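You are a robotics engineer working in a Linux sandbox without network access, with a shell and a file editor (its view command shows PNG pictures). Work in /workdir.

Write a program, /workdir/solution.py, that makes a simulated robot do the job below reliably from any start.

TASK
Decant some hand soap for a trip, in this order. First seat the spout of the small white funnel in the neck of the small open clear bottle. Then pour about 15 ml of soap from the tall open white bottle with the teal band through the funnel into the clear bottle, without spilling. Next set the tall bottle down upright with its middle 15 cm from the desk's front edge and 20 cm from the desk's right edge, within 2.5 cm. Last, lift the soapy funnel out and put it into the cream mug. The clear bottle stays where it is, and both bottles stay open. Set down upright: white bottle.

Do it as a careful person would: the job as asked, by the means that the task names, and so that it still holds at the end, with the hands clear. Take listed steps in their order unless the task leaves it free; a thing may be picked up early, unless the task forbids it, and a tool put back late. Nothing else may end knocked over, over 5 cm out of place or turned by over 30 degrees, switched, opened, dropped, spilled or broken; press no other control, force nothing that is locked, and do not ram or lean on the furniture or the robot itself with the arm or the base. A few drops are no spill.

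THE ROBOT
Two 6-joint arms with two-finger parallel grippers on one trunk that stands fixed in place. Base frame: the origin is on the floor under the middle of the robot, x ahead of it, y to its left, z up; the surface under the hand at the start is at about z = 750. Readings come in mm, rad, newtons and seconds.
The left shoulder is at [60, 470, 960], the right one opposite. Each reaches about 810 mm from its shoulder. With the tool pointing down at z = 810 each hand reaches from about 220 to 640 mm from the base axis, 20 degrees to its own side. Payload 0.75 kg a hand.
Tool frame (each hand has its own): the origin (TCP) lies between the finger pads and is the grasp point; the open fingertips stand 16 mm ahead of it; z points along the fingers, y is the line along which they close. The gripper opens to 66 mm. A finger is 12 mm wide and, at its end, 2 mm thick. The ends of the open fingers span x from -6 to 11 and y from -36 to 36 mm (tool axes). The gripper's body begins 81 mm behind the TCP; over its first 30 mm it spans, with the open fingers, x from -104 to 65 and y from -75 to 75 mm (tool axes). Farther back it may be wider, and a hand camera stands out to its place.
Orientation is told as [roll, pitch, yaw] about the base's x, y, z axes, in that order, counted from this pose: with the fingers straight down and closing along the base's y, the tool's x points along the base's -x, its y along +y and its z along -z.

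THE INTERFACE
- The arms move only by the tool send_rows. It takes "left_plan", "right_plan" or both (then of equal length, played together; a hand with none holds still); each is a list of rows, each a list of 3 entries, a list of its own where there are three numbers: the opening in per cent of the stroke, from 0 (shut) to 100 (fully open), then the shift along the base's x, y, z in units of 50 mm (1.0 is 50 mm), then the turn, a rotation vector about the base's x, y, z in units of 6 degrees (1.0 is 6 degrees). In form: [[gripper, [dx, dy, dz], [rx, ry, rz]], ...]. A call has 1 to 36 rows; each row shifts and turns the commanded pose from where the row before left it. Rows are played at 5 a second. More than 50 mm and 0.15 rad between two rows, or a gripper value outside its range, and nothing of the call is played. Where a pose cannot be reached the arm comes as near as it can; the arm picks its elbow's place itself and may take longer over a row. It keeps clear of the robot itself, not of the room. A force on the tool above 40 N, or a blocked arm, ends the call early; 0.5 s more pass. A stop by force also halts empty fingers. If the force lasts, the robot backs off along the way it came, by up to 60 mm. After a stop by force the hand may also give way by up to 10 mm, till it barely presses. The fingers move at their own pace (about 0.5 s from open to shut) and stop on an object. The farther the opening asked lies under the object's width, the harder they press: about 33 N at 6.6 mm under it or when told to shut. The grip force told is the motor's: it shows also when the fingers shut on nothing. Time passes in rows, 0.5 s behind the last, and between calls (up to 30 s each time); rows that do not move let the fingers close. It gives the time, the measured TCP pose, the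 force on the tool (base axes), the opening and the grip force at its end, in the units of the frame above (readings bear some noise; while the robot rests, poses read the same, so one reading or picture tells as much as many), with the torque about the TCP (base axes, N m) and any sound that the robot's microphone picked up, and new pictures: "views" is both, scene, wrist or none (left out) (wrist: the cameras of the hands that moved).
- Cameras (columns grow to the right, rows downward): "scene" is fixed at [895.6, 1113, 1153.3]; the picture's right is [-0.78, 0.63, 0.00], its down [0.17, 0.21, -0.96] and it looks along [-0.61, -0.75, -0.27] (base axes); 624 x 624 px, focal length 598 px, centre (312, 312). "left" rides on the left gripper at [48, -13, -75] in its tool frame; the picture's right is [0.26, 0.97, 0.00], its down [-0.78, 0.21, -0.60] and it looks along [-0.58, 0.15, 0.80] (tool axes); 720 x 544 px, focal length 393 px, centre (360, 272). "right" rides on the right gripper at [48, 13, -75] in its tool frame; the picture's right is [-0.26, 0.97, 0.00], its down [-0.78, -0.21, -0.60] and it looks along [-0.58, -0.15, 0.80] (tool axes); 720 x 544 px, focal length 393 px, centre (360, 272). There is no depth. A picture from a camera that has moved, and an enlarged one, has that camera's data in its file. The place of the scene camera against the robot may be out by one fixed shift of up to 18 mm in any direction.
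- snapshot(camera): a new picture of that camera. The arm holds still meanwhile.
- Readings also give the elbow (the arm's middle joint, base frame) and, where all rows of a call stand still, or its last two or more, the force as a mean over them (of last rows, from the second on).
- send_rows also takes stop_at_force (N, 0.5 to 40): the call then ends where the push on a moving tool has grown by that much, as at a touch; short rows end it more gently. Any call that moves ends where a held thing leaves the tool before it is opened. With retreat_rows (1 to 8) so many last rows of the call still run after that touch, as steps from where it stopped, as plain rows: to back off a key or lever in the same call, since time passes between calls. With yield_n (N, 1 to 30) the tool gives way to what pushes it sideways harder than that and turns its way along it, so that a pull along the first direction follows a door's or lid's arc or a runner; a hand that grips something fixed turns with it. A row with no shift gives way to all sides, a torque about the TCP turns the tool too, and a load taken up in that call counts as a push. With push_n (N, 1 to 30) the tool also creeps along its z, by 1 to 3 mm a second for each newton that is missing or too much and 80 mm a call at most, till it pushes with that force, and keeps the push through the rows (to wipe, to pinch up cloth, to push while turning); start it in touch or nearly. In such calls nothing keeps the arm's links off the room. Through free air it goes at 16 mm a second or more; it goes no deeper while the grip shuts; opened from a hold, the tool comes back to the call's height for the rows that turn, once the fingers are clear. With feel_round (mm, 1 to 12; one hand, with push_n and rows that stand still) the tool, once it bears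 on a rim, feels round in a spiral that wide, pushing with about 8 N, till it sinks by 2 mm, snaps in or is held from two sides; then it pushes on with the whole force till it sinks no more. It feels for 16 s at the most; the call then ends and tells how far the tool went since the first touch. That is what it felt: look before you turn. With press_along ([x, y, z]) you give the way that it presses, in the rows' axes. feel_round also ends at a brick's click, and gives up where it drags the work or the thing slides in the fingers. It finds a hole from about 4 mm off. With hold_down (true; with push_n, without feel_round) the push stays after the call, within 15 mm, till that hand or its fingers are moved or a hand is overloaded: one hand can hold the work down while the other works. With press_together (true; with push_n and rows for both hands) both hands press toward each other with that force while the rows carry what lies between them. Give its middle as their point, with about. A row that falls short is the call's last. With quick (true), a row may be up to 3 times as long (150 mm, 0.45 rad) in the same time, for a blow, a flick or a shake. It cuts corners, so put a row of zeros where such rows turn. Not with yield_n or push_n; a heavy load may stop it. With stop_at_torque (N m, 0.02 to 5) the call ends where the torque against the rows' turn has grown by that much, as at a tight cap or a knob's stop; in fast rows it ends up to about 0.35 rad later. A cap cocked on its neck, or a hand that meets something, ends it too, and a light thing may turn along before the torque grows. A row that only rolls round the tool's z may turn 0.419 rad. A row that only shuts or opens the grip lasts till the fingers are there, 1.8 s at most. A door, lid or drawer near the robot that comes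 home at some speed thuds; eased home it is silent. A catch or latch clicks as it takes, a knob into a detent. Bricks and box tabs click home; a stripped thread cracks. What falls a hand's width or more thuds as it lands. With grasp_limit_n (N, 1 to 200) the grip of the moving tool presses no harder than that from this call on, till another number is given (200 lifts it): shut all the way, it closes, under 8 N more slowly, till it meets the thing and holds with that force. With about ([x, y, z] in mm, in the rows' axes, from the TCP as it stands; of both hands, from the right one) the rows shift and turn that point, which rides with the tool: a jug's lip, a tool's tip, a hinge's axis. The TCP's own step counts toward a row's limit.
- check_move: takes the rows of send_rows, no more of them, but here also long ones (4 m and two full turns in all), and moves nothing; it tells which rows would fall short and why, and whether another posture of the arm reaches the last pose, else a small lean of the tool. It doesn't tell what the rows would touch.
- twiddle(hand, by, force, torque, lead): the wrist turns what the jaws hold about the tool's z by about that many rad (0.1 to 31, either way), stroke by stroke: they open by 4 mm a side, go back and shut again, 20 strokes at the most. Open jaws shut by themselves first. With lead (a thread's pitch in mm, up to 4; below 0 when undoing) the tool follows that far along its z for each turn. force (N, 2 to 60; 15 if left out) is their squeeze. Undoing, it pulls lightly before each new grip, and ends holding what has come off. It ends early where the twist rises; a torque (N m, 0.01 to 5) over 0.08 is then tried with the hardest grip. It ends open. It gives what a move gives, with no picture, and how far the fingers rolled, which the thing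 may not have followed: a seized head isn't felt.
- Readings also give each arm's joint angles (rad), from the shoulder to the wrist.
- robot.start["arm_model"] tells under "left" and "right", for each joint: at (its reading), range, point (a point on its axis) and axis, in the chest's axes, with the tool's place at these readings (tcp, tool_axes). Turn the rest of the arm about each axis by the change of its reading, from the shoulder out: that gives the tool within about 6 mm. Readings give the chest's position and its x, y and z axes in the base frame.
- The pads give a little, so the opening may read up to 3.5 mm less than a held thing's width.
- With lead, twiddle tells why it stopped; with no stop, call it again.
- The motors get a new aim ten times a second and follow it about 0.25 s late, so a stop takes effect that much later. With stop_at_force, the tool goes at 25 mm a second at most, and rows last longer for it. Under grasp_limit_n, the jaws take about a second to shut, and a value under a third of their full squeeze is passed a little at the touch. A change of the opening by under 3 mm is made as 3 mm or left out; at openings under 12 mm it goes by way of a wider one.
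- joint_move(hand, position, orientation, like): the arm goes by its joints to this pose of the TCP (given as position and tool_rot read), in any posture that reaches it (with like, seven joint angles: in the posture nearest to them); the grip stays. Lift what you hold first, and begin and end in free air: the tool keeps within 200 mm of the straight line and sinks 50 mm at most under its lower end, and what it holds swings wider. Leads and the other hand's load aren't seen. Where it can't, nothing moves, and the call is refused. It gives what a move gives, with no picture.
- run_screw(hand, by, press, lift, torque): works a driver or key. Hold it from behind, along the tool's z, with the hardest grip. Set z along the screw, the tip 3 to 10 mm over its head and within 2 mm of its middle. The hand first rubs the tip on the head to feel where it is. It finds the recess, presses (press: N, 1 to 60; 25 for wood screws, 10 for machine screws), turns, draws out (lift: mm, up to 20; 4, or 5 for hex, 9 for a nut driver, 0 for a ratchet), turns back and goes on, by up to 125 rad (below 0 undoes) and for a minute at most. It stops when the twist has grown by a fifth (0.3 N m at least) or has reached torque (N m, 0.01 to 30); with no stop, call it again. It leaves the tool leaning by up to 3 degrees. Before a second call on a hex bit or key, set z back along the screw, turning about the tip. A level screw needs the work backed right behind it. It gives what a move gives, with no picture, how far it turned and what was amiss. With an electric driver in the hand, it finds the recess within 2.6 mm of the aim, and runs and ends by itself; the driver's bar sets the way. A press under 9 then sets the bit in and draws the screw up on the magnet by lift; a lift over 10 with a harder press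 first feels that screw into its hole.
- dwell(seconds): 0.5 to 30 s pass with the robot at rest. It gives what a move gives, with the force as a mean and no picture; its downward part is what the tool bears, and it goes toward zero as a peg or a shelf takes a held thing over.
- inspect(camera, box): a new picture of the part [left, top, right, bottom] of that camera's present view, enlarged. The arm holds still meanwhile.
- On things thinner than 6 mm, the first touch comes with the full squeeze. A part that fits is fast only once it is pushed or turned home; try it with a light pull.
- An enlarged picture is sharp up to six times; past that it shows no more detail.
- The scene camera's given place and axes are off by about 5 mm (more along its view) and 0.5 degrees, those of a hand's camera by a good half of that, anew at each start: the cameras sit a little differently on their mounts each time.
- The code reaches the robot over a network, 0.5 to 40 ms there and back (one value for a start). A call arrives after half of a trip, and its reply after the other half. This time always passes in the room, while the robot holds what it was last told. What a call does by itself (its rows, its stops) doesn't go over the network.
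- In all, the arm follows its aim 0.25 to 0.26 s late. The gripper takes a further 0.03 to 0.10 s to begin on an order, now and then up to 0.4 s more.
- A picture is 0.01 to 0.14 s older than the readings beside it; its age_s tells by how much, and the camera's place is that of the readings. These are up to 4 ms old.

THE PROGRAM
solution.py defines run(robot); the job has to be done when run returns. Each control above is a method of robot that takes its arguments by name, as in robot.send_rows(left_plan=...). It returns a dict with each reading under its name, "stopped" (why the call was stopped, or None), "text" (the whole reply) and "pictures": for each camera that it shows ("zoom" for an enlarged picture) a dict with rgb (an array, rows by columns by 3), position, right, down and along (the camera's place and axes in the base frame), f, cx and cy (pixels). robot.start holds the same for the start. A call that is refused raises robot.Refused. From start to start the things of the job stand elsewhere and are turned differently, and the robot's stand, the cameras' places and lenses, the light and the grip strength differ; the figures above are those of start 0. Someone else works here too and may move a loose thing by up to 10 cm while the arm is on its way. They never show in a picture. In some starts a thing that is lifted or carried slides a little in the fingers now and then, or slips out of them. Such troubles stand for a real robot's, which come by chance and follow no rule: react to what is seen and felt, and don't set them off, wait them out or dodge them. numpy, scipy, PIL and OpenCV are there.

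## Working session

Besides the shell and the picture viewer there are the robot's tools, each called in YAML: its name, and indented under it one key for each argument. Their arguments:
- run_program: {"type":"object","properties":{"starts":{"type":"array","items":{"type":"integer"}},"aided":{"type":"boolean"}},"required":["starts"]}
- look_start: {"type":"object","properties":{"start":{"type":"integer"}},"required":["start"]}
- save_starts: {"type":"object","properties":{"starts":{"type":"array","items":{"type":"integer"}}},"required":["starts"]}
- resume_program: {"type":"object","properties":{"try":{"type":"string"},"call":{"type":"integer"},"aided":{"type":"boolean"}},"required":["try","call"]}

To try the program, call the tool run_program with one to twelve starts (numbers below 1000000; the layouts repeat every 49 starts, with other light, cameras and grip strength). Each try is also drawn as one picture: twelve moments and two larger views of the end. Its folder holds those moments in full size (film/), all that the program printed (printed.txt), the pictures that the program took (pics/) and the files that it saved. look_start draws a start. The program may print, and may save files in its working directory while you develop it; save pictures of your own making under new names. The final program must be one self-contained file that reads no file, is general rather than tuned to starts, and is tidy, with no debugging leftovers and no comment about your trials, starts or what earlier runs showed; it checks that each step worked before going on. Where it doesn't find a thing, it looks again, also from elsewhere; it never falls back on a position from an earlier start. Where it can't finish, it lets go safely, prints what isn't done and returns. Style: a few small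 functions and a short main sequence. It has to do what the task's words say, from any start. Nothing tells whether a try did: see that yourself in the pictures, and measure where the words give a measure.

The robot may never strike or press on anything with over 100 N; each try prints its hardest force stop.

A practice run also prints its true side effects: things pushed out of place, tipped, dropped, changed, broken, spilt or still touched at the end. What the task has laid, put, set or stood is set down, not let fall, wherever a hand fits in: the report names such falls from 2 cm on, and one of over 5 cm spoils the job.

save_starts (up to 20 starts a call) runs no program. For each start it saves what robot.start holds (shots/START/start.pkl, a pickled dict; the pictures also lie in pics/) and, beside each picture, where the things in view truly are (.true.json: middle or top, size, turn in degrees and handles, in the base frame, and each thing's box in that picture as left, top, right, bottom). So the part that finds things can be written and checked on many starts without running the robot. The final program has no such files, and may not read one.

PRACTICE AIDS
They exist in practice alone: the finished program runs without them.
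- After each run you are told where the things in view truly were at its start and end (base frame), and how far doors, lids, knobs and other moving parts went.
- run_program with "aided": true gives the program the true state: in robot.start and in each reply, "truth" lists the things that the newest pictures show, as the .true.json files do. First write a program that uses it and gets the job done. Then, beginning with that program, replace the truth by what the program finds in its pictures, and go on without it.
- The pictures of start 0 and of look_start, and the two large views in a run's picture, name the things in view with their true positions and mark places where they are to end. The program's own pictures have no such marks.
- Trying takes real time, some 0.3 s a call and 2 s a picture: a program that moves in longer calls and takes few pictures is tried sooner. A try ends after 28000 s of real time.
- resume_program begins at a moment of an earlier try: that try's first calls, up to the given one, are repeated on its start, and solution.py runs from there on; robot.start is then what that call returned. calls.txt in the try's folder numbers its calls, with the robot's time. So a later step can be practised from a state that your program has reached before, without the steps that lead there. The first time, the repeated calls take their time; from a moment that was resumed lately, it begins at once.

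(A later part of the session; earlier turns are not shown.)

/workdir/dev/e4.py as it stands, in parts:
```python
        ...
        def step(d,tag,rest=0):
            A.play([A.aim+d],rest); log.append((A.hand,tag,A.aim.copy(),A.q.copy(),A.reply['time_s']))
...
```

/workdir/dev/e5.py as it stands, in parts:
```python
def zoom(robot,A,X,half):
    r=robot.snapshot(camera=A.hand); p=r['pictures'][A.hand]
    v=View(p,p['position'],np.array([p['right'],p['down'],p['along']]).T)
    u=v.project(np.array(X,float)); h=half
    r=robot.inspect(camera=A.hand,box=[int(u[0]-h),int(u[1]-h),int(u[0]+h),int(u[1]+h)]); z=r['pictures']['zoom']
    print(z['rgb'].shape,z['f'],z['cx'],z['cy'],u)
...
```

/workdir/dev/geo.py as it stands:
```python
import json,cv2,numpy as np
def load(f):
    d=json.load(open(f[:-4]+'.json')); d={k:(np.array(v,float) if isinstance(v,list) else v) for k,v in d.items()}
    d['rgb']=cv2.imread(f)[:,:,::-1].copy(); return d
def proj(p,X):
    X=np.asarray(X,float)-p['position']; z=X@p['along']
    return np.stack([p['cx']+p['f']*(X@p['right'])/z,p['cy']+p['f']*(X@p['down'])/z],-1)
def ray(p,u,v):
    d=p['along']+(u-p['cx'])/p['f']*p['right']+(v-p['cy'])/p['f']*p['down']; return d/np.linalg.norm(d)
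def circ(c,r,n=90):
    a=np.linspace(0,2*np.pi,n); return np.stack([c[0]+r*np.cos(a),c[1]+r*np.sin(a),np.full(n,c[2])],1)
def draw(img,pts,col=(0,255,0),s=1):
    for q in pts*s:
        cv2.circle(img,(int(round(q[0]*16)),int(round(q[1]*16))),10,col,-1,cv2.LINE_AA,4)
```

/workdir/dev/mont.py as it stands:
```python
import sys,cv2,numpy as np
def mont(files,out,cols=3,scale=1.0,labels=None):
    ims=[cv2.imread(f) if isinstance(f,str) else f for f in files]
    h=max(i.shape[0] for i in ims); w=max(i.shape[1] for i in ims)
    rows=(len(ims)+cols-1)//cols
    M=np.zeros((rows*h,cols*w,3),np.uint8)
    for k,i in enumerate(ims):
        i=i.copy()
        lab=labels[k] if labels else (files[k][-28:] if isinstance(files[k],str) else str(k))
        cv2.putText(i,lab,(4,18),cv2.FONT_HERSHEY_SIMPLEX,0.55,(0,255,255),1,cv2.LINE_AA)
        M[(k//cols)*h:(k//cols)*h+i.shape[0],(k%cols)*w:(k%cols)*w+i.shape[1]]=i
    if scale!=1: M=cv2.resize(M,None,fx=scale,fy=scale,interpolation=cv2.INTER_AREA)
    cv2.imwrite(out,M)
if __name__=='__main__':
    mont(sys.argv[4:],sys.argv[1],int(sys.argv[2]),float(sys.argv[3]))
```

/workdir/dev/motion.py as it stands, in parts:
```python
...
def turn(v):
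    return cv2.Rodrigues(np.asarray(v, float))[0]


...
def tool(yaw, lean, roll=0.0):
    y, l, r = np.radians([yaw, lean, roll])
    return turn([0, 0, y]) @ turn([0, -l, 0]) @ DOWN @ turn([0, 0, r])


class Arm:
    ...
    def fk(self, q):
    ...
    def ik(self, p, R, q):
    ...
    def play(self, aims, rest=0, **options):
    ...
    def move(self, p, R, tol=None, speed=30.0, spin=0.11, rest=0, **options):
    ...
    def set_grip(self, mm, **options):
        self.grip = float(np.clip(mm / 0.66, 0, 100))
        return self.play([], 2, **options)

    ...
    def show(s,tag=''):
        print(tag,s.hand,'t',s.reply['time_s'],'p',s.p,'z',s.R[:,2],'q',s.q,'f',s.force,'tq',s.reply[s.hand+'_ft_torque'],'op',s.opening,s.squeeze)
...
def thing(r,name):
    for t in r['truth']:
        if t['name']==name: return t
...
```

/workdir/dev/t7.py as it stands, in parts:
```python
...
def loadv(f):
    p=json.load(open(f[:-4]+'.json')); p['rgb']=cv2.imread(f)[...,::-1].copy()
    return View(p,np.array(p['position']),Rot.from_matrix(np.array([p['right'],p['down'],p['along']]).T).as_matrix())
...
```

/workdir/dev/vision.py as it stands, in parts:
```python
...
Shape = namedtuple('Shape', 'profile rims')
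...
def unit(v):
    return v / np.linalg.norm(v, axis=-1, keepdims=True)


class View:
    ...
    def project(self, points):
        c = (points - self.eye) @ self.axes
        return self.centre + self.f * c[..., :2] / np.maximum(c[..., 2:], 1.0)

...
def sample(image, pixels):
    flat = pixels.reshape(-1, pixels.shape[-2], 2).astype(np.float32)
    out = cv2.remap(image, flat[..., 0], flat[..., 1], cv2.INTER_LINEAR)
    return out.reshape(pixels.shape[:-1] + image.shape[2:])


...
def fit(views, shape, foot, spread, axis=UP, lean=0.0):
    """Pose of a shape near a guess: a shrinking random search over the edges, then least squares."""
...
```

resume_program:
  try: "018_start1"
  call: 123
  aided: true

```text
start 1: the program ran to its end; ended at 113 s after 32 calls; force stops 0; side effects: refill tipped; spilled 10 ml or g; refill is still touched; something was spilt; picture: runs/019_start1/film.png
truly, at the start (base frame, mm): small funnel middle [372.0, 129.0, 779.0], turned 49.0 degrees; travel spray bottle middle [437.0, -39.0, 789.0], turned -177.0 degrees; soap refill bottle middle [356.0, -108.0, 840.0], turned 47.0 degrees; desk front top [270.0, 280.0, 750.0], turned -90.0 degrees; mug middle [369.0, 252.0, 797.0], turned -177.0 degrees; refill cap middle [450.0, -230.0, 759.0], turned -90.0 degrees; clear sprayer hood middle [570.0, 1.0, 836.0], turned -90.0 degrees; sprayer button middle [570.0, 1.0, 837.0], slid to -0.0 (shut 0.0, open 4.0); sprayer top middle [570.0, 1.0, 790.0], turned -90.0 degrees; hand soap pump middle [676.0, -186.0, 937.0], slid to -0.0 (shut 0.0, open 13.0); hand soap bottle collar middle [684.0, -193.0, 836.0], turned -132.0 degrees; pointed cap middle [677.0, -65.0, 841.0], turned -90.0 degrees;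 right desk drawer middle [340.0, -3.0, 649.0], slid to 0.0 (shut 0.0, open 350.0); round cap middle [683.0, -99.0, 829.0], turned -82.0 degrees; crumpled tissue middle [572.0, 319.0, 757.0], its own corners [[505.0, 332.0, 760.0], [558.0, 255.0, 758.0], [638.0, 299.0, 756.0], [603.0, 386.0, 755.0]], 74% lying open; hand soap bottle middle [684.0, -193.0, 828.0], turned -132.0 degrees
truly, at the end (base frame, mm): small funnel middle [437.0, -39.0, 831.0], turned 41.0 degrees; travel spray bottle middle [437.0, -39.0, 789.0], turned -176.0 degrees; soap refill bottle middle [473.0, -129.0, 873.0], turned 29.0 degrees; mug middle [369.0, 252.0, 797.0], turned -177.0 degrees; clear sprayer hood middle [570.0, 1.0, 836.0], turned -90.0 degrees; sprayer button middle [570.0, 1.0, 837.0], slid to -0.0 (shut 0.0, open 4.0); sprayer top middle [570.0, 1.0, 790.0], turned -90.0 degrees; refill cap middle [450.0, -230.0, 759.0], turned -90.0 degrees; right desk drawer middle [340.0, -3.0, 649.0], slid to 0.0 (shut 0.0, open 350.0); pointed cap middle [677.0, -65.0, 841.0], turned -90.0 degrees; round cap middle [683.0, -99.0, 829.0], turned -82.0 degrees; saline bottle middle [677.0, -65.0, 787.0], turned -90.0 degrees; hand soap pump middle [676.0, -186.0, 937.0], slid to -0.0 (shut 0.0, open 13.0); cooling lotion bottle middle [683.0, -99.0, 788.0], turned -82.0 degrees; hand soap bottle collar middle [684.0, -193.0, 836.0], turned -132.0 degrees; hand soap bottle middle [684.0, -193.0, 828.0], turned -132.0 degrees
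truly, parts that move: sprayer button slides from 0 (shut) to 4 (open) mm: -0 at the start, -0 to -0 on the way, -0 at the end; hand soap pump slides from 0 (shut) to 13 (open) mm: -0 at the start, -0 to -0 on the way, -0 at the end; right desk drawer slides from 0 (shut) to 350 (open) mm: 0 at the start, 0 to 0 on the way, 0 at the end
89.7 ht_joint angles: [1.127, 0.712, 0.0, 1.768, 1.058, -1.206, 0.986]
right_elbow: [162.8, -252.0, 1148.1]
chest position: [0.1, 0.1, 960.0]
chest axes: [[1.0, 0.0, 0.0], [0.0, 1.0, 0.0], [0.0, 0.0, 1.0]]
90.8 
91.9 
92.9 
94.5 
96.0 
97.6 
99.1 
102.7
104.8
106.8
108.9
110.9
113.0
```

```bash
cd /workdir; python3 - <<'E'
import cv2,glob,sys
sys.path.insert(0,'dev')
from mont import mont
fs=sorted(glob.glob('runs/019_start1/pics/*zoom.png'))
print(len(fs))
sel=fs[:8]+[fs[9],fs[10],fs[12],fs[14]]
ims=[cv2.convertScaleAbs(cv2.imread(f)[::-1,::-1][:,230:510],alpha=1.5) for f in sel]
mont(ims,'dev/m.png',6,1,['89.7','90.8','91.9','92.9','94.5','96','97.6','99.1','100.6','102.7','106.8','110.9'])
E
```

```text
15
```

View /workdir/dev/m.png

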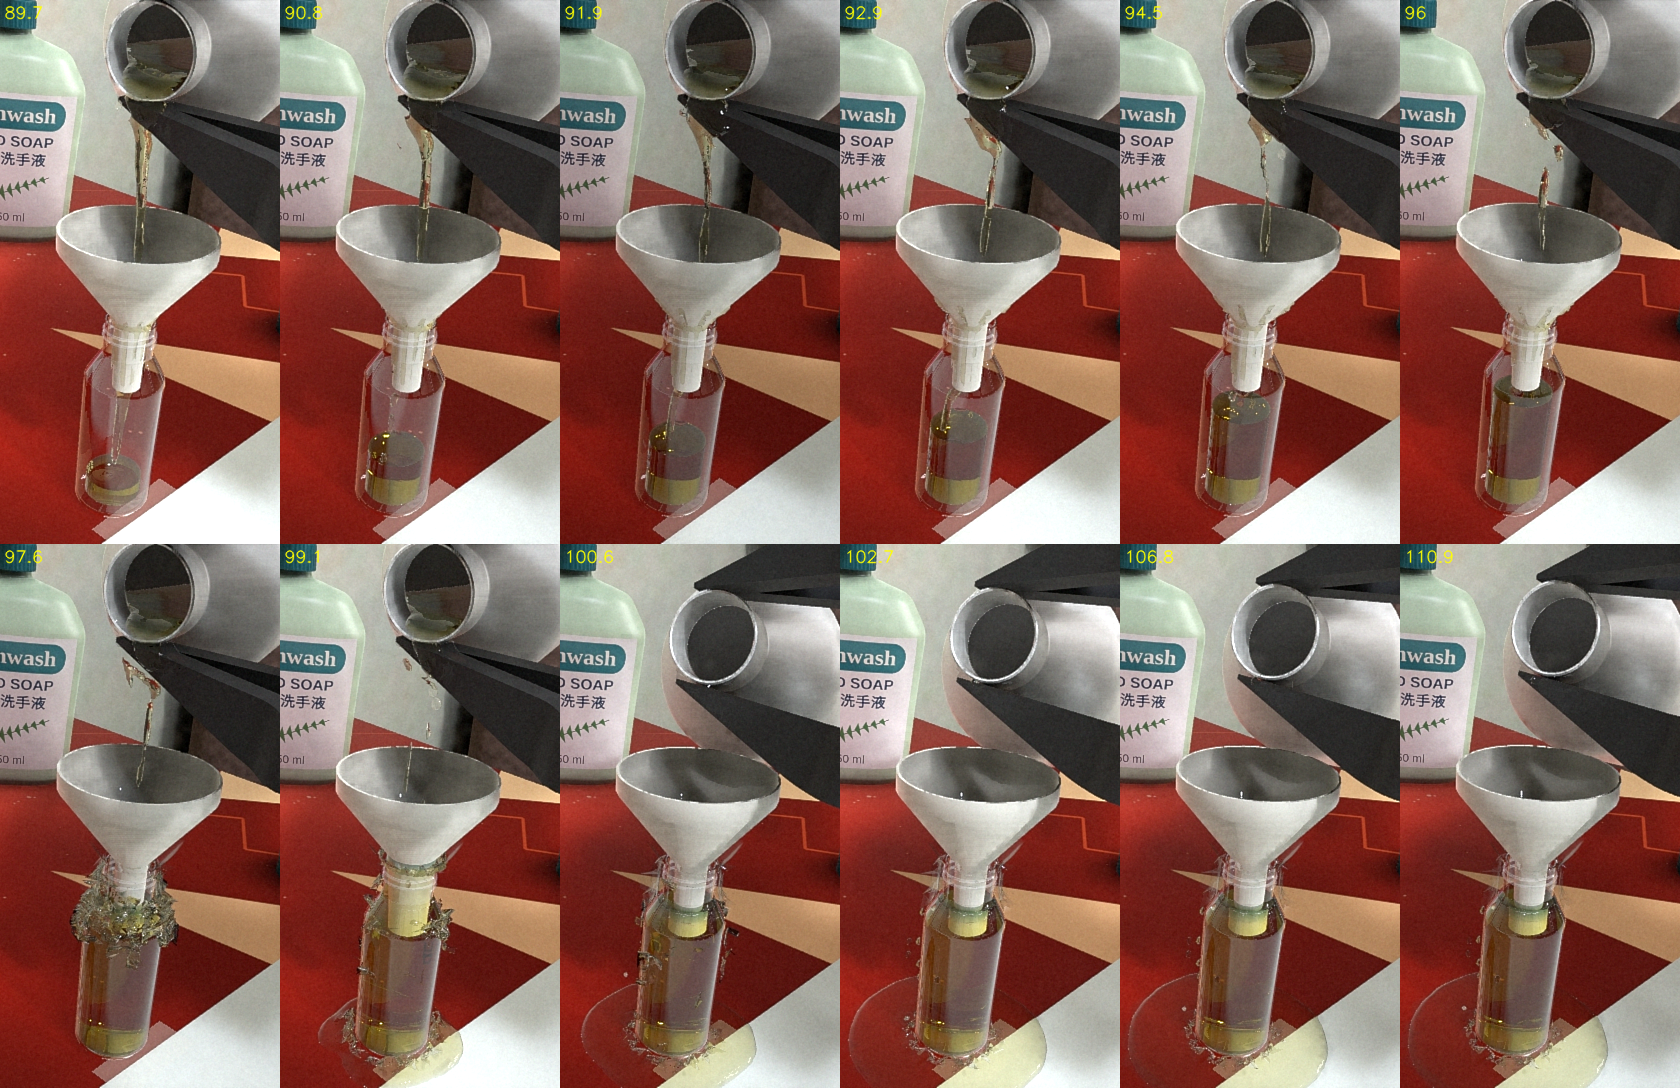

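```bash
cd /workdir; cat dev/e4.py; wc runs/009_start2/printed.txt; head -60 runs/009_start2/printed.txt | cut -c1-170; cat dev/t5.py
```

```text
def run(robot):
    R=Arm(robot,'right'); L=Arm(robot,'left'); log=[]
    R.move(np.array([300,-300,1060.]),tool(30,10))
    for A,p,T in ((L,[440,30,960.],tool(-50,28)),(R,[420,-250,960.],tool(10,20))):
        A.move(np.array(p),T,rest=3)
        def step(d,tag,rest=0):
            A.play([A.aim+d],rest); log.append((A.hand,tag,A.aim.copy(),A.q.copy(),A.reply['time_s']))
        u=np.array([1.5,4,3,3,3,3])/1000
        for s in [1]*14+[-1]*16+[1]*16: step(u*s,'all')
        for k in range(3): step(u*0,'rest',5)
        for j in range(6):
            for s in [-2]*7+[2]*7: step(u*s*np.eye(6)[j],'j%d'%j)
        rng=np.random.default_rng(1)
        for k in range(40): step(u*rng.normal(size=6)*4,'rand',k%2*2)
    pickle.dump(log,open('log.pkl','wb'))
0 0 0 runs/009_start2/printed.txt
import sys,glob; sys.path.insert(0,'dev')
from geo import *; from kin import *
from scipy.optimize import least_squares
from scipy.sparse import lil_matrix
np.set_printoptions(precision=1,suppress=True,linewidth=200)
files=sorted(glob.glob('runs/005_start1/pics/*_right.png'))[:15]
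P=[load(f) for f in files]
sift=cv2.SIFT_create(3000,contrastThreshold=0.02)
def feats(p):
    g=cv2.cvtColor(p['rgb'],cv2.COLOR_RGB2GRAY); g=cv2.normalize(cv2.GaussianBlur(g,(0,0),0.7),None,0,255,cv2.NORM_MINMAX)
    k,d=sift.detectAndCompute(g,None); return np.array([q.pt for q in k])+0.25,d
F=[feats(p) for p in P]; print([len(f[0]) for f in F])
def rays(p,uv): 
    d=np.c_[(uv-[p['cx'],p['cy']])/p['f'],np.ones(len(uv))]; d/=np.linalg.norm(d,axis=1)[:,None]; return d
M=[]
for i in range(len(P)):
  for j in range(i):
    m=cv2.BFMatcher().knnMatch(F[i][1],F[j][1],k=2); m=[a for a,b in m if a.distance<0.7*b.distance]
    a=F[i][0][[x.queryIdx for x in m]];b=F[j][0][[x.trainIdx for x in m]]
    if len(a)<20: continue
    ok=np.linalg.norm(a-b,axis=1)>4; a=a[ok];b=b[ok]
    K=np.array([[393.2,0,360],[0,393.2,272],[0,0,1]])
    E,inl=cv2.findEssentialMat(a,b,K,cv2.RANSAC,0.999,1.0); inl=inl.ravel()>0
    if inl.sum()>20: M.append((i,j,rays(P[i],a[inl]),rays(P[j],b[inl])))
print(len(M),sum(len(m[2]) for m in M))
C=[Rot.from_matrix(np.array([p['right'],p['down'],p['along']]).T).as_matrix() for p in P]; T=[p['position'] for p in P]
def epi(Cs,Ts):
    o=[]
    for i,j,a,b in M:
        A=a@Cs[i].T;B=b@Cs[j].T;t=Ts[i]-Ts[j];t=t/np.linalg.norm(t)
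        na=np.cross(t,A);nb=np.cross(t,B)
        o.append(393*np.sum(na*B,1)/np.sqrt(np.sum(na**2,1)+np.sum(nb**2,1)))
    return np.concatenate(o)
st=pickle.load(open('shots/1/start.pkl','rb')); K=Kin(st,'right')
p0=P[0]; _,R0,_,_=K.fk(np.array(st['right_joint angles'])[J6]); HC=R0.T@C[0]; ht=R0.T@(T[0]-np.array(st['right_position'])); print('hand-eye',ht)
log=[l for l in pickle.load(open('runs/005_start1/log.pkl','rb')) if l['hand']=='right']
Q=[]
for c,t in zip(C,T):
    R=c@HC.T; p=t-R@ht; l=min(log,key=lambda l:np.linalg.norm(l['p']-p)); Q.append(K.ik(p,R,l['q'][J6]))
def model(x,use):
    x=x*use; Cs=[];Ts=[]
    for q in Q:
        p,R,J,_=K.fk(q+x[:6]); p=p+R@x[9:12]; R=R@rv(x[6:9]); Cs.append(R@HC); Ts.append(p+R@ht)
    return Cs,Ts
sig=np.r_[[0.03]*6,[0.04]*3,[5]*3]
for name,use in (('none',[0]*12),('tool',[0]*6+[1]*6),('joints',[1]*6+[0]*6),('both',[1]*12)):
    use=np.array(use)
    r=least_squares(lambda x:np.r_[epi(*model(x,use)),3*x/sig],np.zeros(12),loss='soft_l1',x_scale=sig)
    print(name,np.median(abs(r.fun[:-12])).round(3),np.degrees(r.x[:9]),r.x[9:])
Cs0,Ts0=model(r.x,use); n=len(P)
def free(x):
    x=x.reshape(n,6); return [rv(v[:3])@c for v,c in zip(x,Cs0)],[t+v[3:] for v,t in zip(x,Ts0)]
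s6=np.tile([.01]*3+[3]*3,n)
r=least_squares(lambda x:np.r_[epi(*free(x)),x/s6],np.zeros(6*n),loss='soft_l1',x_scale=s6,max_nfev=15)
print('free',np.median(abs(r.fun[:-6*n])).round(3)); x=r.x.reshape(n,6)
for v,q in zip(x,Q): print(np.degrees(v[:3]).round(2),v[3:],np.degrees(q).round())
```

```bash
cd /workdir; python3 - <<'E'
import pickle,numpy as np
np.set_printoptions(precision=1,suppress=True,linewidth=200)
log=pickle.load(open('runs/009_start2/log.pkl','rb'))
L=[l for l in log if l[0]=='left']
a0,q0=L[0][2],L[0][3]
for k,l in enumerate(L[:49]):
    if k<22 or k>45: print(l[1],(l[2]-a0)*1000,(l[3]-q0)*1000)
for l in L[49:49+28:2]+L[49+56:49+70:2]: print(l[1],(l[2]-a0)*1000,(l[3]-q0)*1000)
E
```

```text
all [0. 0. 0. 0. 0. 0.] [0. 0. 0. 0. 0. 0.]
all [1.5 4.  3.  3.  3.  3. ] [ 0.4  0.7 -0.   3.3  1.3  2.7]
all [3. 8. 6. 6. 6. 6.] [0.3 6.6 0.  4.4 2.4 1.9]
all [ 4.5 12.   9.   9.   9.   9. ] [ 1.  10.4  1.1  9.3  9.2 11.3]
all [ 6. 16. 12. 12. 12. 12.] [ 4.7 11.1  6.1  7.8  8.5 14.7]
all [ 7.5 20.  15.  15.  15.  15. ] [ 5.5 16.5  8.1 15.1 11.9 17.3]
all [ 9. 24. 18. 18. 18. 18.] [ 6.8 24.2  6.3 16.1 20.  17.4]
all [10.5 28.  21.  21.  21.  21. ] [ 7.8 27.6 15.2 24.7 19.6 17.6]
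all [12. 32. 24. 24. 24. 24.] [ 9.1 29.8 16.4 22.6 19.2 18.2]
all [13.5 36.  27.  27.  27.  27. ] [10.6 32.4 20.9 25.7 22.5 30. ]
all [15. 40. 30. 30. 30. 30.] [14.4 37.8 22.3 22.5 27.5 34. ]
all [16.5 44.  33.  33.  33.  33. ] [14.1 41.5 23.8 32.3 30.9 34.5]
all [18. 48. 36. 36. 36. 36.] [17.  47.3 24.  29.6 36.8 37.5]
all [19.5 52.  39.  39.  39.  39. ] [16.5 49.3 30.4 37.2 36.8 41.9]
all [18. 48. 36. 36. 36. 36.] [16.9 48.9 32.8 32.1 37.  42.6]
all [16.5 44.  33.  33.  33.  33. ] [17.1 49.6 31.8 35.9 33.9 31.8]
all [15. 40. 30. 30. 30. 30.] [17.5 49.7 32.1 28.3 30.6 33.8]
all [13.5 36.  27.  27.  27.  27. ] [15.4 49.1 32.6 29.3 23.8 30.7]
all [12. 32. 24. 24. 24. 24.] [14.3 50.4 30.4 24.6 22.8 32.5]
all [10.5 28.  21.  21.  21.  21. ] [12.5 49.8 24.8 19.8 20.1 31.7]
all [ 9. 24. 18. 18. 18. 18.] [ 9.8 50.6 23.3 20.2 20.6 17.8]
all [ 7.5 20.  15.  15.  15.  15. ] [ 9.  49.9 18.2 11.5 17.5 17.7]
rest [19.5 52.  39.  39.  39.  39. ] [17.8 50.3 30.8 38.4 35.2 44.2]
rest [19.5 52.  39.  39.  39.  39. ] [17.5 49.7 34.5 38.7 34.1 43.7]
rest [19.5 52.  39.  39.  39.  39. ] [17.8 50.5 34.5 38.6 35.3 44.1]
j0 [16.5 52.  39.  39.  39.  39. ] [17.7 50.6 35.2 37.4 34.7 41.9]
j0 [10.5 52.  39.  39.  39.  39. ] [14.2 51.4 35.2 34.  34.9 43.5]
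j0 [ 4.5 52.  39.  39.  39.  39. ] [ 5.9 51.9 34.6 35.3 37.3 39.8]
j0 [-1.5 52.  39.  39.  39.  39. ] [-0.7 52.1 35.8 37.3 35.6 42.6]
j0 [ 4.5 52.  39.  39.  39.  39. ] [ 0.2 52.3 36.1 39.5 37.  42.3]
j0 [10.5 52.  39.  39.  39.  39. ] [ 7.3 53.3 35.5 36.5 43.8 42.8]
j0 [16.5 52.  39.  39.  39.  39. ] [12.3 53.8 34.7 37.8 44.1 42. ]
j1 [19.5 44.  39.  39.  39.  39. ] [17.5 53.9 36.  37.4 40.6 43.2]
j1 [19.5 28.  39.  39.  39.  39. ] [17.7 54.  35.7 36.5 42.8 43.1]
j1 [19.5 12.  39.  39.  39.  39. ] [18.3 53.6 35.  37.  43.8 44.3]
j1 [19.5 -4.  39.  39.  39.  39. ] [18.6 40.9 34.8 34.  42.8 45.2]
j1 [19.5 12.  39.  39.  39.  39. ] [19.  39.4 35.5 33.8 38.6 45.5]
j1 [19.5 28.  39.  39.  39.  39. ] [18.8 39.1 36.5 33.9 33.8 44.9]
j1 [19.5 44.  39.  39.  39.  39. ] [18.9 42.3 36.3 34.  37.8 45.2]
j4 [19.5 52.  39.  39.  33.  39. ] [19.6 57.2 39.5 39.9 31.6 42.1]
j4 [19.5 52.  39.  39.  21.  39. ] [19.3 56.9 39.4 39.9 27.  41.5]
j4 [19.5 52.  39.  39.   9.  39. ] [19.1 57.7 39.7 39.6  8.1 41. ]
j4 [19.5 52.  39.  39.  -3.  39. ] [19.  57.5 39.8 39.2  3.  41.7]
j4 [19.5 52.  39.  39.   9.  39. ] [19.7 58.1 38.8 34.6  8.6 43.7]
j4 [19.5 52.  39.  39.  21.  39. ] [19.6 58.6 38.2 39.8 19.6 41.3]
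j4 [19.5 52.  39.  39.  33.  39. ] [18.9 59.1 37.4 41.  29.1 38.7]
```

```bash
cd /workdir; python3 - <<'E'
import sys; sys.path.insert(0,'dev')
from motion import *
class Rb: pass
for s in (1,7):
  r=Rb(); r.start=pickle.load(open(f'shots/{s}/start.pkl','rb'))
  for h in ('left','right'):
    A=Arm(r,h)
    R,t=np.eye(3),np.zeros(3); P=[];X=[]
    for axis,point,angle in zip(A.axes,A.points,-A.at):
        X.append(R@axis);P.append(R@point+t); step=turn(axis*angle); t,R=t+R@(point-step@point),R@step
    if s==1 or h=='left':
      print(h); np.set_printoptions(precision=3); print(np.c_[P,X]); print(R@A.tcp+t); print(R@A.tcp_axes)
print({k:v for k,v in r.start.items() if k not in ('pictures','arm_model','text','truth')}.keys())
E
python3 - <<'E'
import cv2
a=cv2.imread('/workdir/runs/012_start1/pics/005_scene.png')[0:330,110:470]
import glob
b=cv2.imread(sorted(glob.glob('/workdir/runs/019_start1/pics/*scene.png'))[-1])[130:460,130:490]
import numpy as np
m=np.hstack([a,b]); m=(255*(m/255.)**0.55).astype(np.uint8)
cv2.imwrite('/workdir/dev/m.png',cv2.resize(m,None,fx=2,fy=2,interpolation=cv2.INTER_CUBIC))
E
```

```text
left
[[  60.1    470.1    912.       0.       0.      -1.   ]
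 [  60.1    470.1    960.       0.       1.       0.   ]
 [ 119.653  470.152 1260.032    0.       1.       0.   ]
 [ 119.713  470.097 1459.961    0.      -0.      -1.   ]
 [ 119.69   470.045 1560.034   -0.       1.      -0.   ]
 [ 119.659  470.105 1664.742    0.       0.      -1.   ]]
[ 119.567  470.12  1759.75 ]
[[ 1.     0.001 -0.001]
 [-0.001  1.    -0.   ]
 [ 0.001  0.     1.   ]]
right
[[  60.1   -469.9    911.9      0.       0.       1.   ]
 [  60.1   -469.9    960.       0.       1.       0.   ]
 [ 119.628 -469.94  1260.014    0.       1.       0.   ]
 [ 119.605 -469.909 1460.018   -0.       0.       1.   ]
 [ 119.694 -469.932 1560.049    0.       1.      -0.   ]
 [ 119.684 -469.892 1664.755   -0.       0.       1.   ]]
[ 119.565 -469.954 1759.761]
[[ 1.    -0.001 -0.001]
 [ 0.001  1.     0.   ]
 [ 0.001 -0.     1.   ]]
left
[[  60.     470.     912.       0.       0.      -1.   ]
 [  60.     470.     960.      -0.       1.       0.   ]
 [ 119.526  469.948 1259.978   -0.       1.       0.   ]
 [ 119.518  469.955 1459.942    0.       0.      -1.   ]
 [ 119.48   470.003 1560.033    0.       1.       0.   ]
 [ 119.568  469.957 1664.84    -0.       0.      -1.   ]]
[ 119.419  469.967 1759.744]
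[[ 1.     0.001 -0.001]
 [-0.001  1.    -0.   ]
 [ 0.001  0.     1.   ]]
dict_keys(['stopped', 'time_s', 'left_position', 'left_tool_rot', 'left_ft_force', 'left_ft_torque', 'left_opening', 'left_finger_force', 'left_joint angles', 'left_elbow', 'right_position', 'right_tool_rot', 'right_ft_force', 'right_ft_torque', 'right_opening', 'right_finger_force', 'right_joint angles', 'right_elbow', 'chest position', 'chest axes'])
```

View /workdir/dev/m.png

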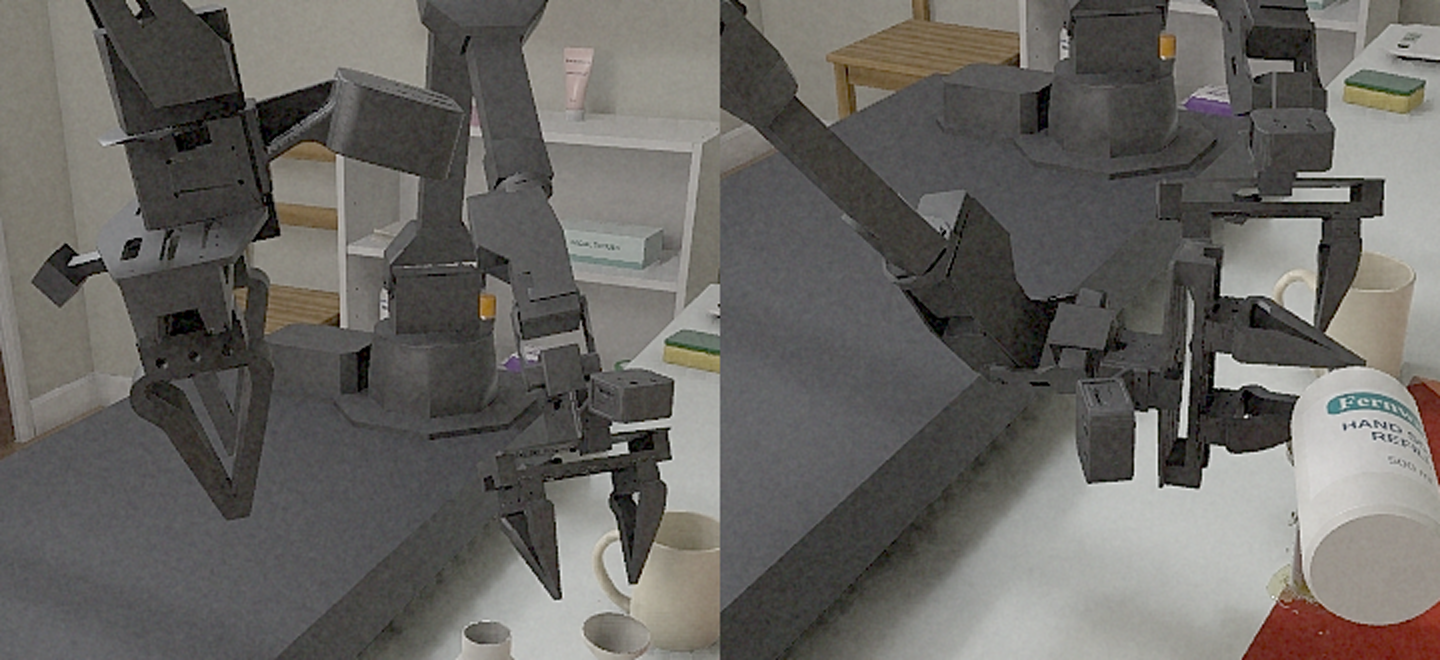

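```bash
cd /workdir; cat > dev/t9.py <<'E'
from t7 import *
CLEAR = Shape([(12.5, 1), (13.8, 3), (13.8, 57), (8.3, 67), (8.3, 78)], [(8.8, 78), (8.1, 78)])
ref=loadv(sorted(glob.glob('runs/018_start1/pics/*zoom.png'))[8])
fs=sorted(glob.glob('runs/019_start1/pics/*zoom.png'))
c=fit([ref],CLEAR,[441,-27,751],[6,6,4],lean=0.03); print(c)
side=unit(np.cross(c.axis,c.foot-ref.eye)); 
X,Z=np.meshgrid(np.arange(-18,18,.2),np.arange(80,-12,-.2))
px=ref.project(c.foot+X[...,None]*side+Z[...,None]*c.axis)
def rect(v): return sample(cv2.GaussianBlur(v.rgb.astype(np.float32),(0,0),1.0),px)
r0=rect(ref); top=[];bot=[]
for f in [None]+fs[:6]+[fs[12]]:
    r=r0 if f is None else rect(loadv(f))
    d=np.log(r+12)-np.log(r0+12)
    a=np.clip(r*1.7,0,255); b=np.clip(128+d*300,0,255)
    for im in (a,b):
        for z in range(0,80,10): im[int((80-z)*5),:12]=255
    top.append(a); bot.append(b)
cv2.imwrite('dev/m.png',np.vstack([np.hstack(top),np.hstack(bot)])[...,::-1].astype(np.uint8))
print(np.degrees(np.arcsin(unit(ref.eye-c.foot-c.axis*30)@c.axis)))
E
python3 dev/t9.py
```

```text
Fit(foot=array([436.26, -30.09, 747.36]), axis=array([-0.01,  0.02,  1.  ]), score=0.5366705656051636)
41.34050300351191
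```

View /workdir/dev/m.png

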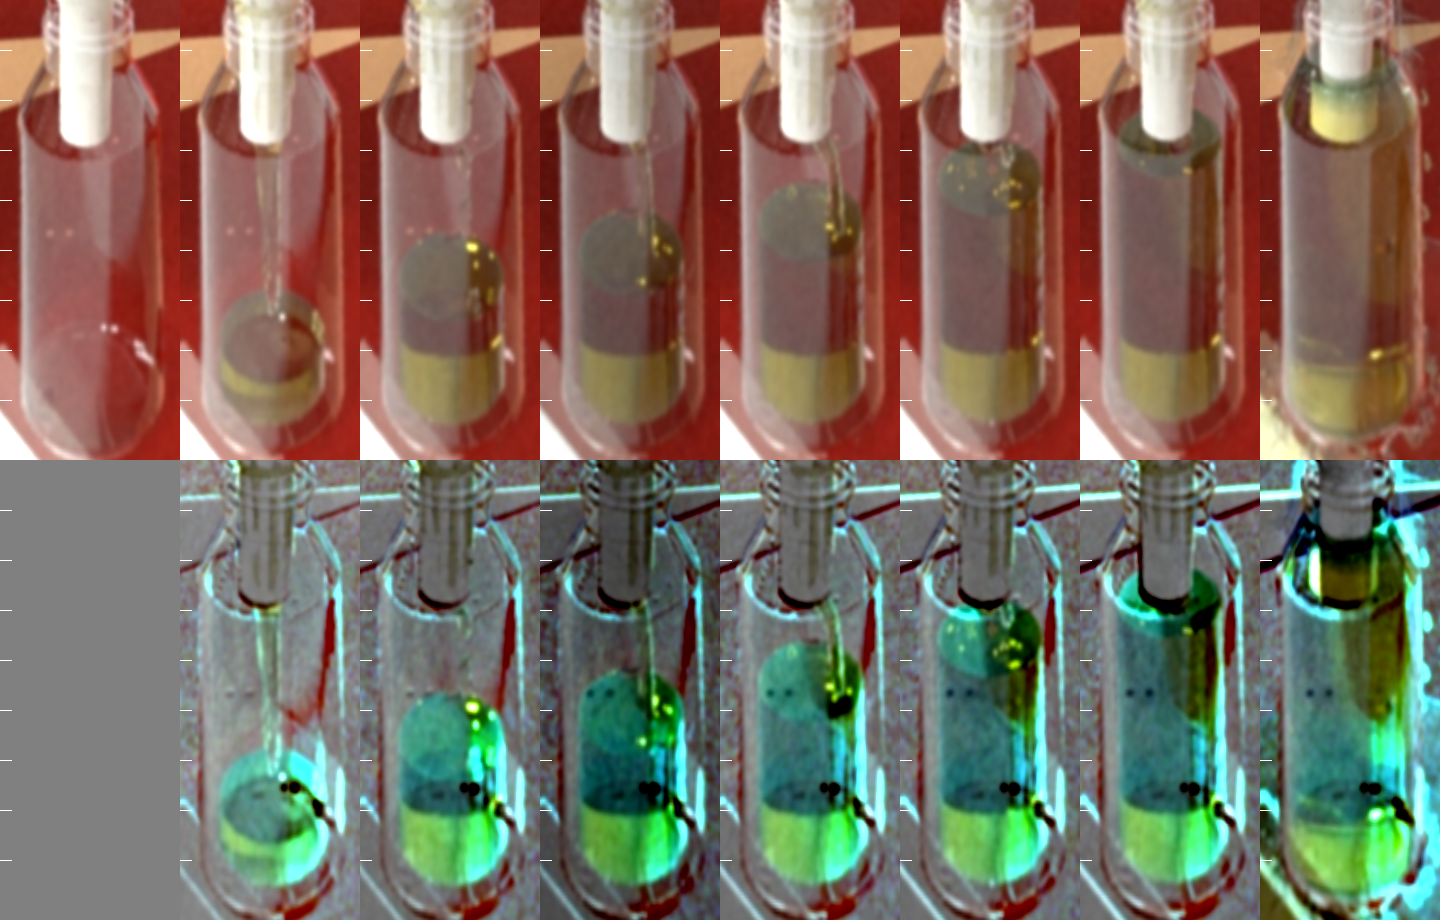

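```bash
cd /workdir; sed -n 123,135p runs/019_start1/calls.txt | tr '\n' ';'; cat > dev/e9.py <<'E'
def run(robot):
    L=Arm(robot,'left'); R=Arm(robot,'right')
    T=tool(20,80,180); fw=np.array([np.cos(.35),np.sin(.35),0]); lf=np.array([-fw[1],fw[0],0]);C=np.array([437,-39,750.])
    off=np.array([8.7,-12.64,5.95])
    def pose(lip,a):
        M=turn(-fw*np.radians(a))@T; return lip-M@off,M
    R.move(*pose(C-lf*5+fw*5+[0,0,148],80))
    for k in range(3):
        r=robot.inspect(camera='left',box=[200,140,540,470]); r=robot.dwell(seconds=1.5); print(r['time_s'])
    R.move(*pose(C-lf*150+[0,0,300],30))
    T=tool(-70,60); g=C+[4,11,35]
    L.move(g-T[:,2]*50,T,tol=2); L.move(g,T,tol=2,speed=10); L.set_grip(0,grasp_limit_n=20); L.play([],3); print(L.opening)
    L.move(g+[0,120,130],T); L.move(L.p,tool(-70,60,150),spin=0.1); robot.dwell(seconds=8); r=robot.snapshot(camera='left'); print(thing(r,'travel spray bottle'))
E
cat dev/motion.py dev/vision.py dev/e9.py > solution.py
```

```text
123 88.7 s send_rows;124 89.7 s dwell;125 89.7 s inspect;126 90.8 s dwell;127 90.8 s inspect;128 91.9 s dwell;129 91.9 s inspect;130 92.9 s dwell;131 92.9 s inspect;132 94.5 s dwell;133 94.5 s inspect;134 96.0 s dwell;135 96.0 s inspect;
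```

resume_program:
  try: "019_start1"
  call: 127
  aided: true

```text
start 1: the program ran to its end; ended at 121 s after 17 calls; force stops 0; side effects: travel tipped; travel was pushed out of place; travel is still touched; refill is still touched; picture: runs/020_start1/film.png
truly, at the start (base frame, mm): small funnel middle [372.0, 129.0, 779.0], turned 49.0 degrees; travel spray bottle middle [437.0, -39.0, 789.0], turned -177.0 degrees; soap refill bottle middle [356.0, -108.0, 840.0], turned 47.0 degrees; desk front top [270.0, 280.0, 750.0], turned -90.0 degrees; mug middle [369.0, 252.0, 797.0], turned -177.0 degrees; refill cap middle [450.0, -230.0, 759.0], turned -90.0 degrees; clear sprayer hood middle [570.0, 1.0, 836.0], turned -90.0 degrees; sprayer button middle [570.0, 1.0, 837.0], slid to -0.0 (shut 0.0, open 4.0); sprayer top middle [570.0, 1.0, 790.0], turned -90.0 degrees; hand soap pump middle [676.0, -186.0, 937.0], slid to -0.0 (shut 0.0, open 13.0); hand soap bottle collar middle [684.0, -193.0, 836.0], turned -132.0 degrees; pointed cap middle [677.0, -65.0, 841.0], turned -90.0 degrees; right desk drawer middle [340.0, -3.0, 649.0], slid to 0.0 (shut 0.0, open 350.0); round cap middle [683.0, -99.0, 829.0], turned -82.0 degrees; crumpled tissue middle [572.0, 319.0, 757.0], its own corners [[505.0, 332.0, 760.0], [558.0, 255.0, 758.0], [638.0, 299.0, 756.0], [603.0, 386.0, 755.0]], 74% lying open; hand soap bottle middle [684.0, -193.0, 828.0], turned -132.0 degrees
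truly, at the end (base frame, mm): small funnel middle [401.0, 77.0, 947.0], turned 7.0 degrees; travel spray bottle middle [431.0, 80.0, 919.0], turned 140.0 degrees; soap refill bottle middle [504.0, -234.0, 976.0], turned 43.0 degrees; desk front top [270.0, 280.0, 750.0], turned -90.0 degrees; mug middle [369.0, 252.0, 797.0], turned -177.0 degrees; clear sprayer hood middle [570.0, 1.0, 836.0], turned -90.0 degrees; sprayer button middle [570.0, 1.0, 837.0], slid to -0.0 (shut 0.0, open 4.0); sprayer top middle [570.0, 1.0, 790.0], turned -90.0 degrees; hand soap pump middle [676.0, -186.0, 937.0], slid to -0.0 (shut 0.0, open 13.0); hand soap bottle collar middle [684.0, -193.0, 836.0], turned -132.0 degrees; refill cap middle [450.0, -230.0, 759.0], turned -90.0 degrees; leather pouch middle [703.0, 98.0, 789.0]; pointed cap middle [677.0, -65.0, 841.0], turned -90.0 degrees; right desk drawer middle [340.0, -3.0, 649.0], slid to 0.0 (shut 0.0, open 350.0); crumpled tissue middle [572.0, 319.0, 757.0], its own corners [[505.0, 332.0, 760.0], [558.0, 255.0, 758.0], [638.0, 299.0, 756.0], [603.0, 386.0, 755.0]], 74% lying open; hand soap bottle middle [684.0, -193.0, 828.0], turned -132.0 degrees
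truly, parts that move: sprayer button slides from 0 (shut) to 4 (open) mm: -0 at the start, -0 to -0 on the way, -0 at the end; hand soap pump slides from 0 (shut) to 13 (open) mm: -0 at the start, -0 to -0 on the way, -0 at the end; right desk drawer slides from 0 (shut) to 350 (open) mm: 0 at the start, 0 to 0 on the way, 0 at the end
93.8
95.9
98.0
26.7
{'name': 'travel spray bottle', 'centre': [431.0, 80.0, 919.0], 'size': [29.0, 29.0, 78.0], 'yaw': 140.0, 'tilt': 47, 'foot_top_z': [877.0, 960.0]}
```

```bash
cd /workdir; cat > dev/e10.py <<'E'
def run(robot):
    L=Arm(robot,'left'); L.show()
    p=np.array([400,100,950.])
    for s in (1,-1):
        T=tool(-70,100,170*s); q=L.ik(p,T,L.q); print(q)
    q=L.q.copy(); 
    for k in range(3):
        best=None
        for j,lim in ((5,2.9),(5,-2.9)):
            pass
    u=L.R.T@unit(np.array([401,77,947.])-[431,80,919.])
    c=[(((L.fk(np.r_[q[:3],a,b,d])[1]@u)[2]+0.05*abs(a-q[3])+0.05*abs(b-q[4])),a,b,d) for a in q[3]+np.arange(-.6,.61,.2) for b in q[4]+np.arange(-.4,.41,.2) for d in np.arange(-2.9,2.9,.1) if b*q[4]>0 and abs(b)>.3]
    _,a,b,d=min(c); g=np.r_[q[:3],a,b,d]; print(min(c))
    L.play([q+(g-q)*s for s in np.linspace(0,1,40)[1:]]); L.show(); robot.dwell(seconds=8); r=robot.snapshot(camera='left'); print(thing(r,'travel spray bottle'))
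E
cat dev/motion.py dev/vision.py dev/e10.py > solution.py; tail -2 runs/020_start1/calls.txt
```

```text
143 121.2 s dwell
144 121.2 s snapshot
```

resume_program:
  try: "020_start1"
  call: 144
  aided: true

```text
start 1: the program ran to its end; ended at 139 s after 4 calls; force stops 0; side effects: travel tipped; spilled 3 ml or g; travel was pushed out of place; travel is still touched; refill is still touched; something was spilt; picture: runs/021_start1/film.png
truly, at the start (base frame, mm): small funnel middle [372.0, 129.0, 779.0], turned 49.0 degrees; travel spray bottle middle [437.0, -39.0, 789.0], turned -177.0 degrees; soap refill bottle middle [356.0, -108.0, 840.0], turned 47.0 degrees; desk front top [270.0, 280.0, 750.0], turned -90.0 degrees; mug middle [369.0, 252.0, 797.0], turned -177.0 degrees; refill cap middle [450.0, -230.0, 759.0], turned -90.0 degrees; clear sprayer hood middle [570.0, 1.0, 836.0], turned -90.0 degrees; sprayer button middle [570.0, 1.0, 837.0], slid to -0.0 (shut 0.0, open 4.0); sprayer top middle [570.0, 1.0, 790.0], turned -90.0 degrees; hand soap pump middle [676.0, -186.0, 937.0], slid to -0.0 (shut 0.0, open 13.0); hand soap bottle collar middle [684.0, -193.0, 836.0], turned -132.0 degrees; pointed cap middle [677.0, -65.0, 841.0], turned -90.0 degrees; right desk drawer middle [340.0, -3.0, 649.0], slid to 0.0 (shut 0.0, open 350.0); round cap middle [683.0, -99.0, 829.0], turned -82.0 degrees; crumpled tissue middle [572.0, 319.0, 757.0], its own corners [[505.0, 332.0, 760.0], [558.0, 255.0, 758.0], [638.0, 299.0, 756.0], [603.0, 386.0, 755.0]], 74% lying open; hand soap bottle middle [684.0, -193.0, 828.0], turned -132.0 degrees
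truly, at the end (base frame, mm): small funnel middle [446.0, 73.0, 956.0], turned -178.0 degrees; travel spray bottle middle [454.0, 50.0, 1007.0], turned 35.0 degrees; soap refill bottle middle [505.0, -238.0, 972.0], turned 42.0 degrees; desk front top [270.0, 280.0, 750.0], turned -90.0 degrees; mug middle [369.0, 252.0, 797.0], turned -177.0 degrees; hand soap pump middle [676.0, -186.0, 937.0], slid to -0.0 (shut 0.0, open 13.0); clear sprayer hood middle [570.0, 1.0, 836.0], turned -90.0 degrees; sprayer button middle [570.0, 1.0, 837.0], slid to -0.0 (shut 0.0, open 4.0); sprayer top middle [570.0, 1.0, 790.0], turned -90.0 degrees; hand soap bottle collar middle [684.0, -193.0, 836.0], turned -132.0 degrees; refill cap middle [450.0, -230.0, 759.0], turned -90.0 degrees; hand soap bottle middle [684.0, -193.0, 828.0], turned -132.0 degrees; round cap middle [683.0, -99.0, 829.0], turned -82.0 degrees; pointed cap middle [677.0, -65.0, 841.0], turned -90.0 degrees; leather pouch middle [703.0, 98.0, 789.0]; saline bottle middle [677.0, -65.0, 787.0], turned -90.0 degrees
truly, parts that move: sprayer button slides from 0 (shut) to 4 (open) mm: -0 at the start, -0 to -0 on the way, -0 at the end; hand soap pump slides from 0 (shut) to 13 (open) mm: -0 at the start, -0 to -0 on the way, -0 at the end; right desk drawer slides from 0 (shut) to 350 (open) mm: 0 at the start, 0 to 0 on the way, 0 at the end
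 left t 121.0 p [443.4  90.9 917.7] z [ 0.28 -0.81 -0.51] q [ 0.58  0.38  1.9   1.67  0.56 -3.05] f [-5.5  4.9  2.3] tq [0.02, 0.0, -0.07] op 26.7 18.6
[ 0.6   0.53  2.17  2.52  1.39 -5.86]
[ 0.6   0.53  2.17  2.52  1.39 -6.21]
(np.float64(-0.8308837506082029), np.float64(2.2719519652568505), np.float64(0.9557697814197411), np.float64(0.6000000000000032))
 left t 130.1 p [ 451.4   61.7 1023.6] z [ 0.29 -0.96 -0.01] q [0.58 0.38 1.88 2.22 0.93 0.64] f [-9.8  6.1  3.1] tq [0.42, 0.02, 0.22] op 26.7 17.9
{'name': 'travel spray bottle', 'centre': [454.0, 50.0, 1007.0], 'size': [29.0, 29.0, 78.0], 'yaw': 35.0, 'tilt': 152, 'foot_top_z': [964.0, 1050.0]}
```

```bash
cd /workdir; cat > dev/e10.py <<'E'
def run(robot):
    L=Arm(robot,'left'); robot.snapshot(camera='left')
    for k in range(3):
        robot.send_rows(left_plan=[[0,[0,0,d],[0,0,0]] for d in (1,0,-2,0,2,0,-2,0,1,0)],quick=True)
        robot.dwell(seconds=8); r=robot.snapshot(camera='left'); print(thing(r,'travel spray bottle'),thing(r,'small funnel'))
    robot.snapshot(camera='scene')
E
cat dev/motion.py dev/vision.py dev/e10.py > solution.py; tail -1 runs/021_start1/calls.txt
```

```text
148 138.7 s snapshot
```

resume_program:
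  try: "021_start1"
  call: 148
  aided: true

```text
start 1: the program ran to its end; ended at 172 s after 11 calls; force stops 0; side effects: travel tipped; spilled 20 ml or g; travel was pushed out of place; travel is still touched; refill is still touched; something was spilt; picture: runs/022_start1/film.png
truly, at the start (base frame, mm): small funnel middle [372.0, 129.0, 779.0], turned 49.0 degrees; travel spray bottle middle [437.0, -39.0, 789.0], turned -177.0 degrees; soap refill bottle middle [356.0, -108.0, 840.0], turned 47.0 degrees; desk front top [270.0, 280.0, 750.0], turned -90.0 degrees; mug middle [369.0, 252.0, 797.0], turned -177.0 degrees; refill cap middle [450.0, -230.0, 759.0], turned -90.0 degrees; clear sprayer hood middle [570.0, 1.0, 836.0], turned -90.0 degrees; sprayer button middle [570.0, 1.0, 837.0], slid to -0.0 (shut 0.0, open 4.0); sprayer top middle [570.0, 1.0, 790.0], turned -90.0 degrees; hand soap pump middle [676.0, -186.0, 937.0], slid to -0.0 (shut 0.0, open 13.0); hand soap bottle collar middle [684.0, -193.0, 836.0], turned -132.0 degrees; pointed cap middle [677.0, -65.0, 841.0], turned -90.0 degrees; right desk drawer middle [340.0, -3.0, 649.0], slid to 0.0 (shut 0.0, open 350.0); round cap middle [683.0, -99.0, 829.0], turned -82.0 degrees; crumpled tissue middle [572.0, 319.0, 757.0], its own corners [[505.0, 332.0, 760.0], [558.0, 255.0, 758.0], [638.0, 299.0, 756.0], [603.0, 386.0, 755.0]], 74% lying open; hand soap bottle middle [684.0, -193.0, 828.0], turned -132.0 degrees
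truly, at the end (base frame, mm): travel spray bottle middle [451.0, 50.0, 990.0], turned 34.0 degrees; soap refill bottle middle [505.0, -238.0, 975.0], turned 42.0 degrees; desk front top [270.0, 280.0, 750.0], turned -90.0 degrees; mug middle [369.0, 252.0, 797.0], turned -177.0 degrees; clear sprayer hood middle [570.0, 1.0, 836.0], turned -90.0 degrees; sprayer button middle [570.0, 1.0, 837.0], slid to -0.0 (shut 0.0, open 4.0); hand soap pump middle [676.0, -186.0, 937.0], slid to -0.0 (shut 0.0, open 13.0); sprayer top middle [570.0, 1.0, 790.0], turned -90.0 degrees; hand soap bottle collar middle [684.0, -193.0, 836.0], turned -132.0 degrees; refill cap middle [450.0, -230.0, 759.0], turned -90.0 degrees; hand soap bottle middle [684.0, -193.0, 828.0], turned -132.0 degrees; pointed cap middle [677.0, -65.0, 841.0], turned -90.0 degrees; round cap middle [683.0, -99.0, 829.0], turned -82.0 degrees; leather pouch middle [703.0, 98.0, 789.0]; saline bottle middle [677.0, -65.0, 787.0], turned -90.0 degrees; cooling lotion bottle middle [683.0, -99.0, 788.0], turned -82.0 degrees
truly, parts that move: sprayer button slides from 0 (shut) to 4 (open) mm: -0 at the start, -0 to -0 on the way, -0 at the end; hand soap pump slides from 0 (shut) to 13 (open) mm: -0 at the start, -0 to -0 on the way, -0 at the end; right desk drawer slides from 0 (shut) to 350 (open) mm: 0 at the start, 0 to 0 on the way, 0 at the end
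{'name': 'travel spray bottle', 'centre': [456.0, 54.0, 984.0], 'size': [29.0, 29.0, 78.0], 'yaw': 34.0, 'tilt': 150, 'foot_top_z': [942.0, 1027.0]} {'name': 'small funnel', 'centre': [440.0, 82.0, 779.0], 'size': [52.0, 49.0, 58.0], 'yaw': 178.0, 'tilt': 180, 'foot_top_z': [750.0, 808.0]}
{'name': 'travel spray bottle', 'centre': [454.0, 53.0, 985.0], 'size': [29.0, 29.0, 78.0], 'yaw': 35.0, 'tilt': 150, 'foot_top_z': [943.0, 1028.0]} {'name': 'small funnel', 'centre': [440.0, 82.0, 779.0], 'size': [52.0, 49.0, 58.0], 'yaw': 178.0, 'tilt': 180, 'foot_top_z': [750.0, 808.0]}
{'name': 'travel spray bottle', 'centre': [451.0, 50.0, 990.0], 'size': [29.0, 29.0, 78.0], 'yaw': 34.0, 'tilt': 151, 'foot_top_z': [948.0, 1033.0]} {'name': 'small funnel', 'centre': [440.0, 82.0, 779.0], 'size': [52.0, 49.0, 58.0], 'yaw': 178.0, 'tilt': 180, 'foot_top_z': [750.0, 808.0]}
```

```bash
cd /workdir; python3 - <<'E'
import cv2,glob,sys
sys.path.insert(0,'dev')
from mont import mont
d=sorted(glob.glob('runs/*'))[-1]
fs=sorted(glob.glob(d+'/pics/*left.png')); fs=[fs[0],fs[-1]]+sorted(glob.glob('runs/020_start1/pics/*zoom.png'))[-1:]+sorted(glob.glob(d+'/pics/*scene.png'))[-1:]
mont([cv2.convertScaleAbs(cv2.imread(f),alpha=1.4) for f in fs],'dev/m.png',2,.8)
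E
```

```text
(no output)
```

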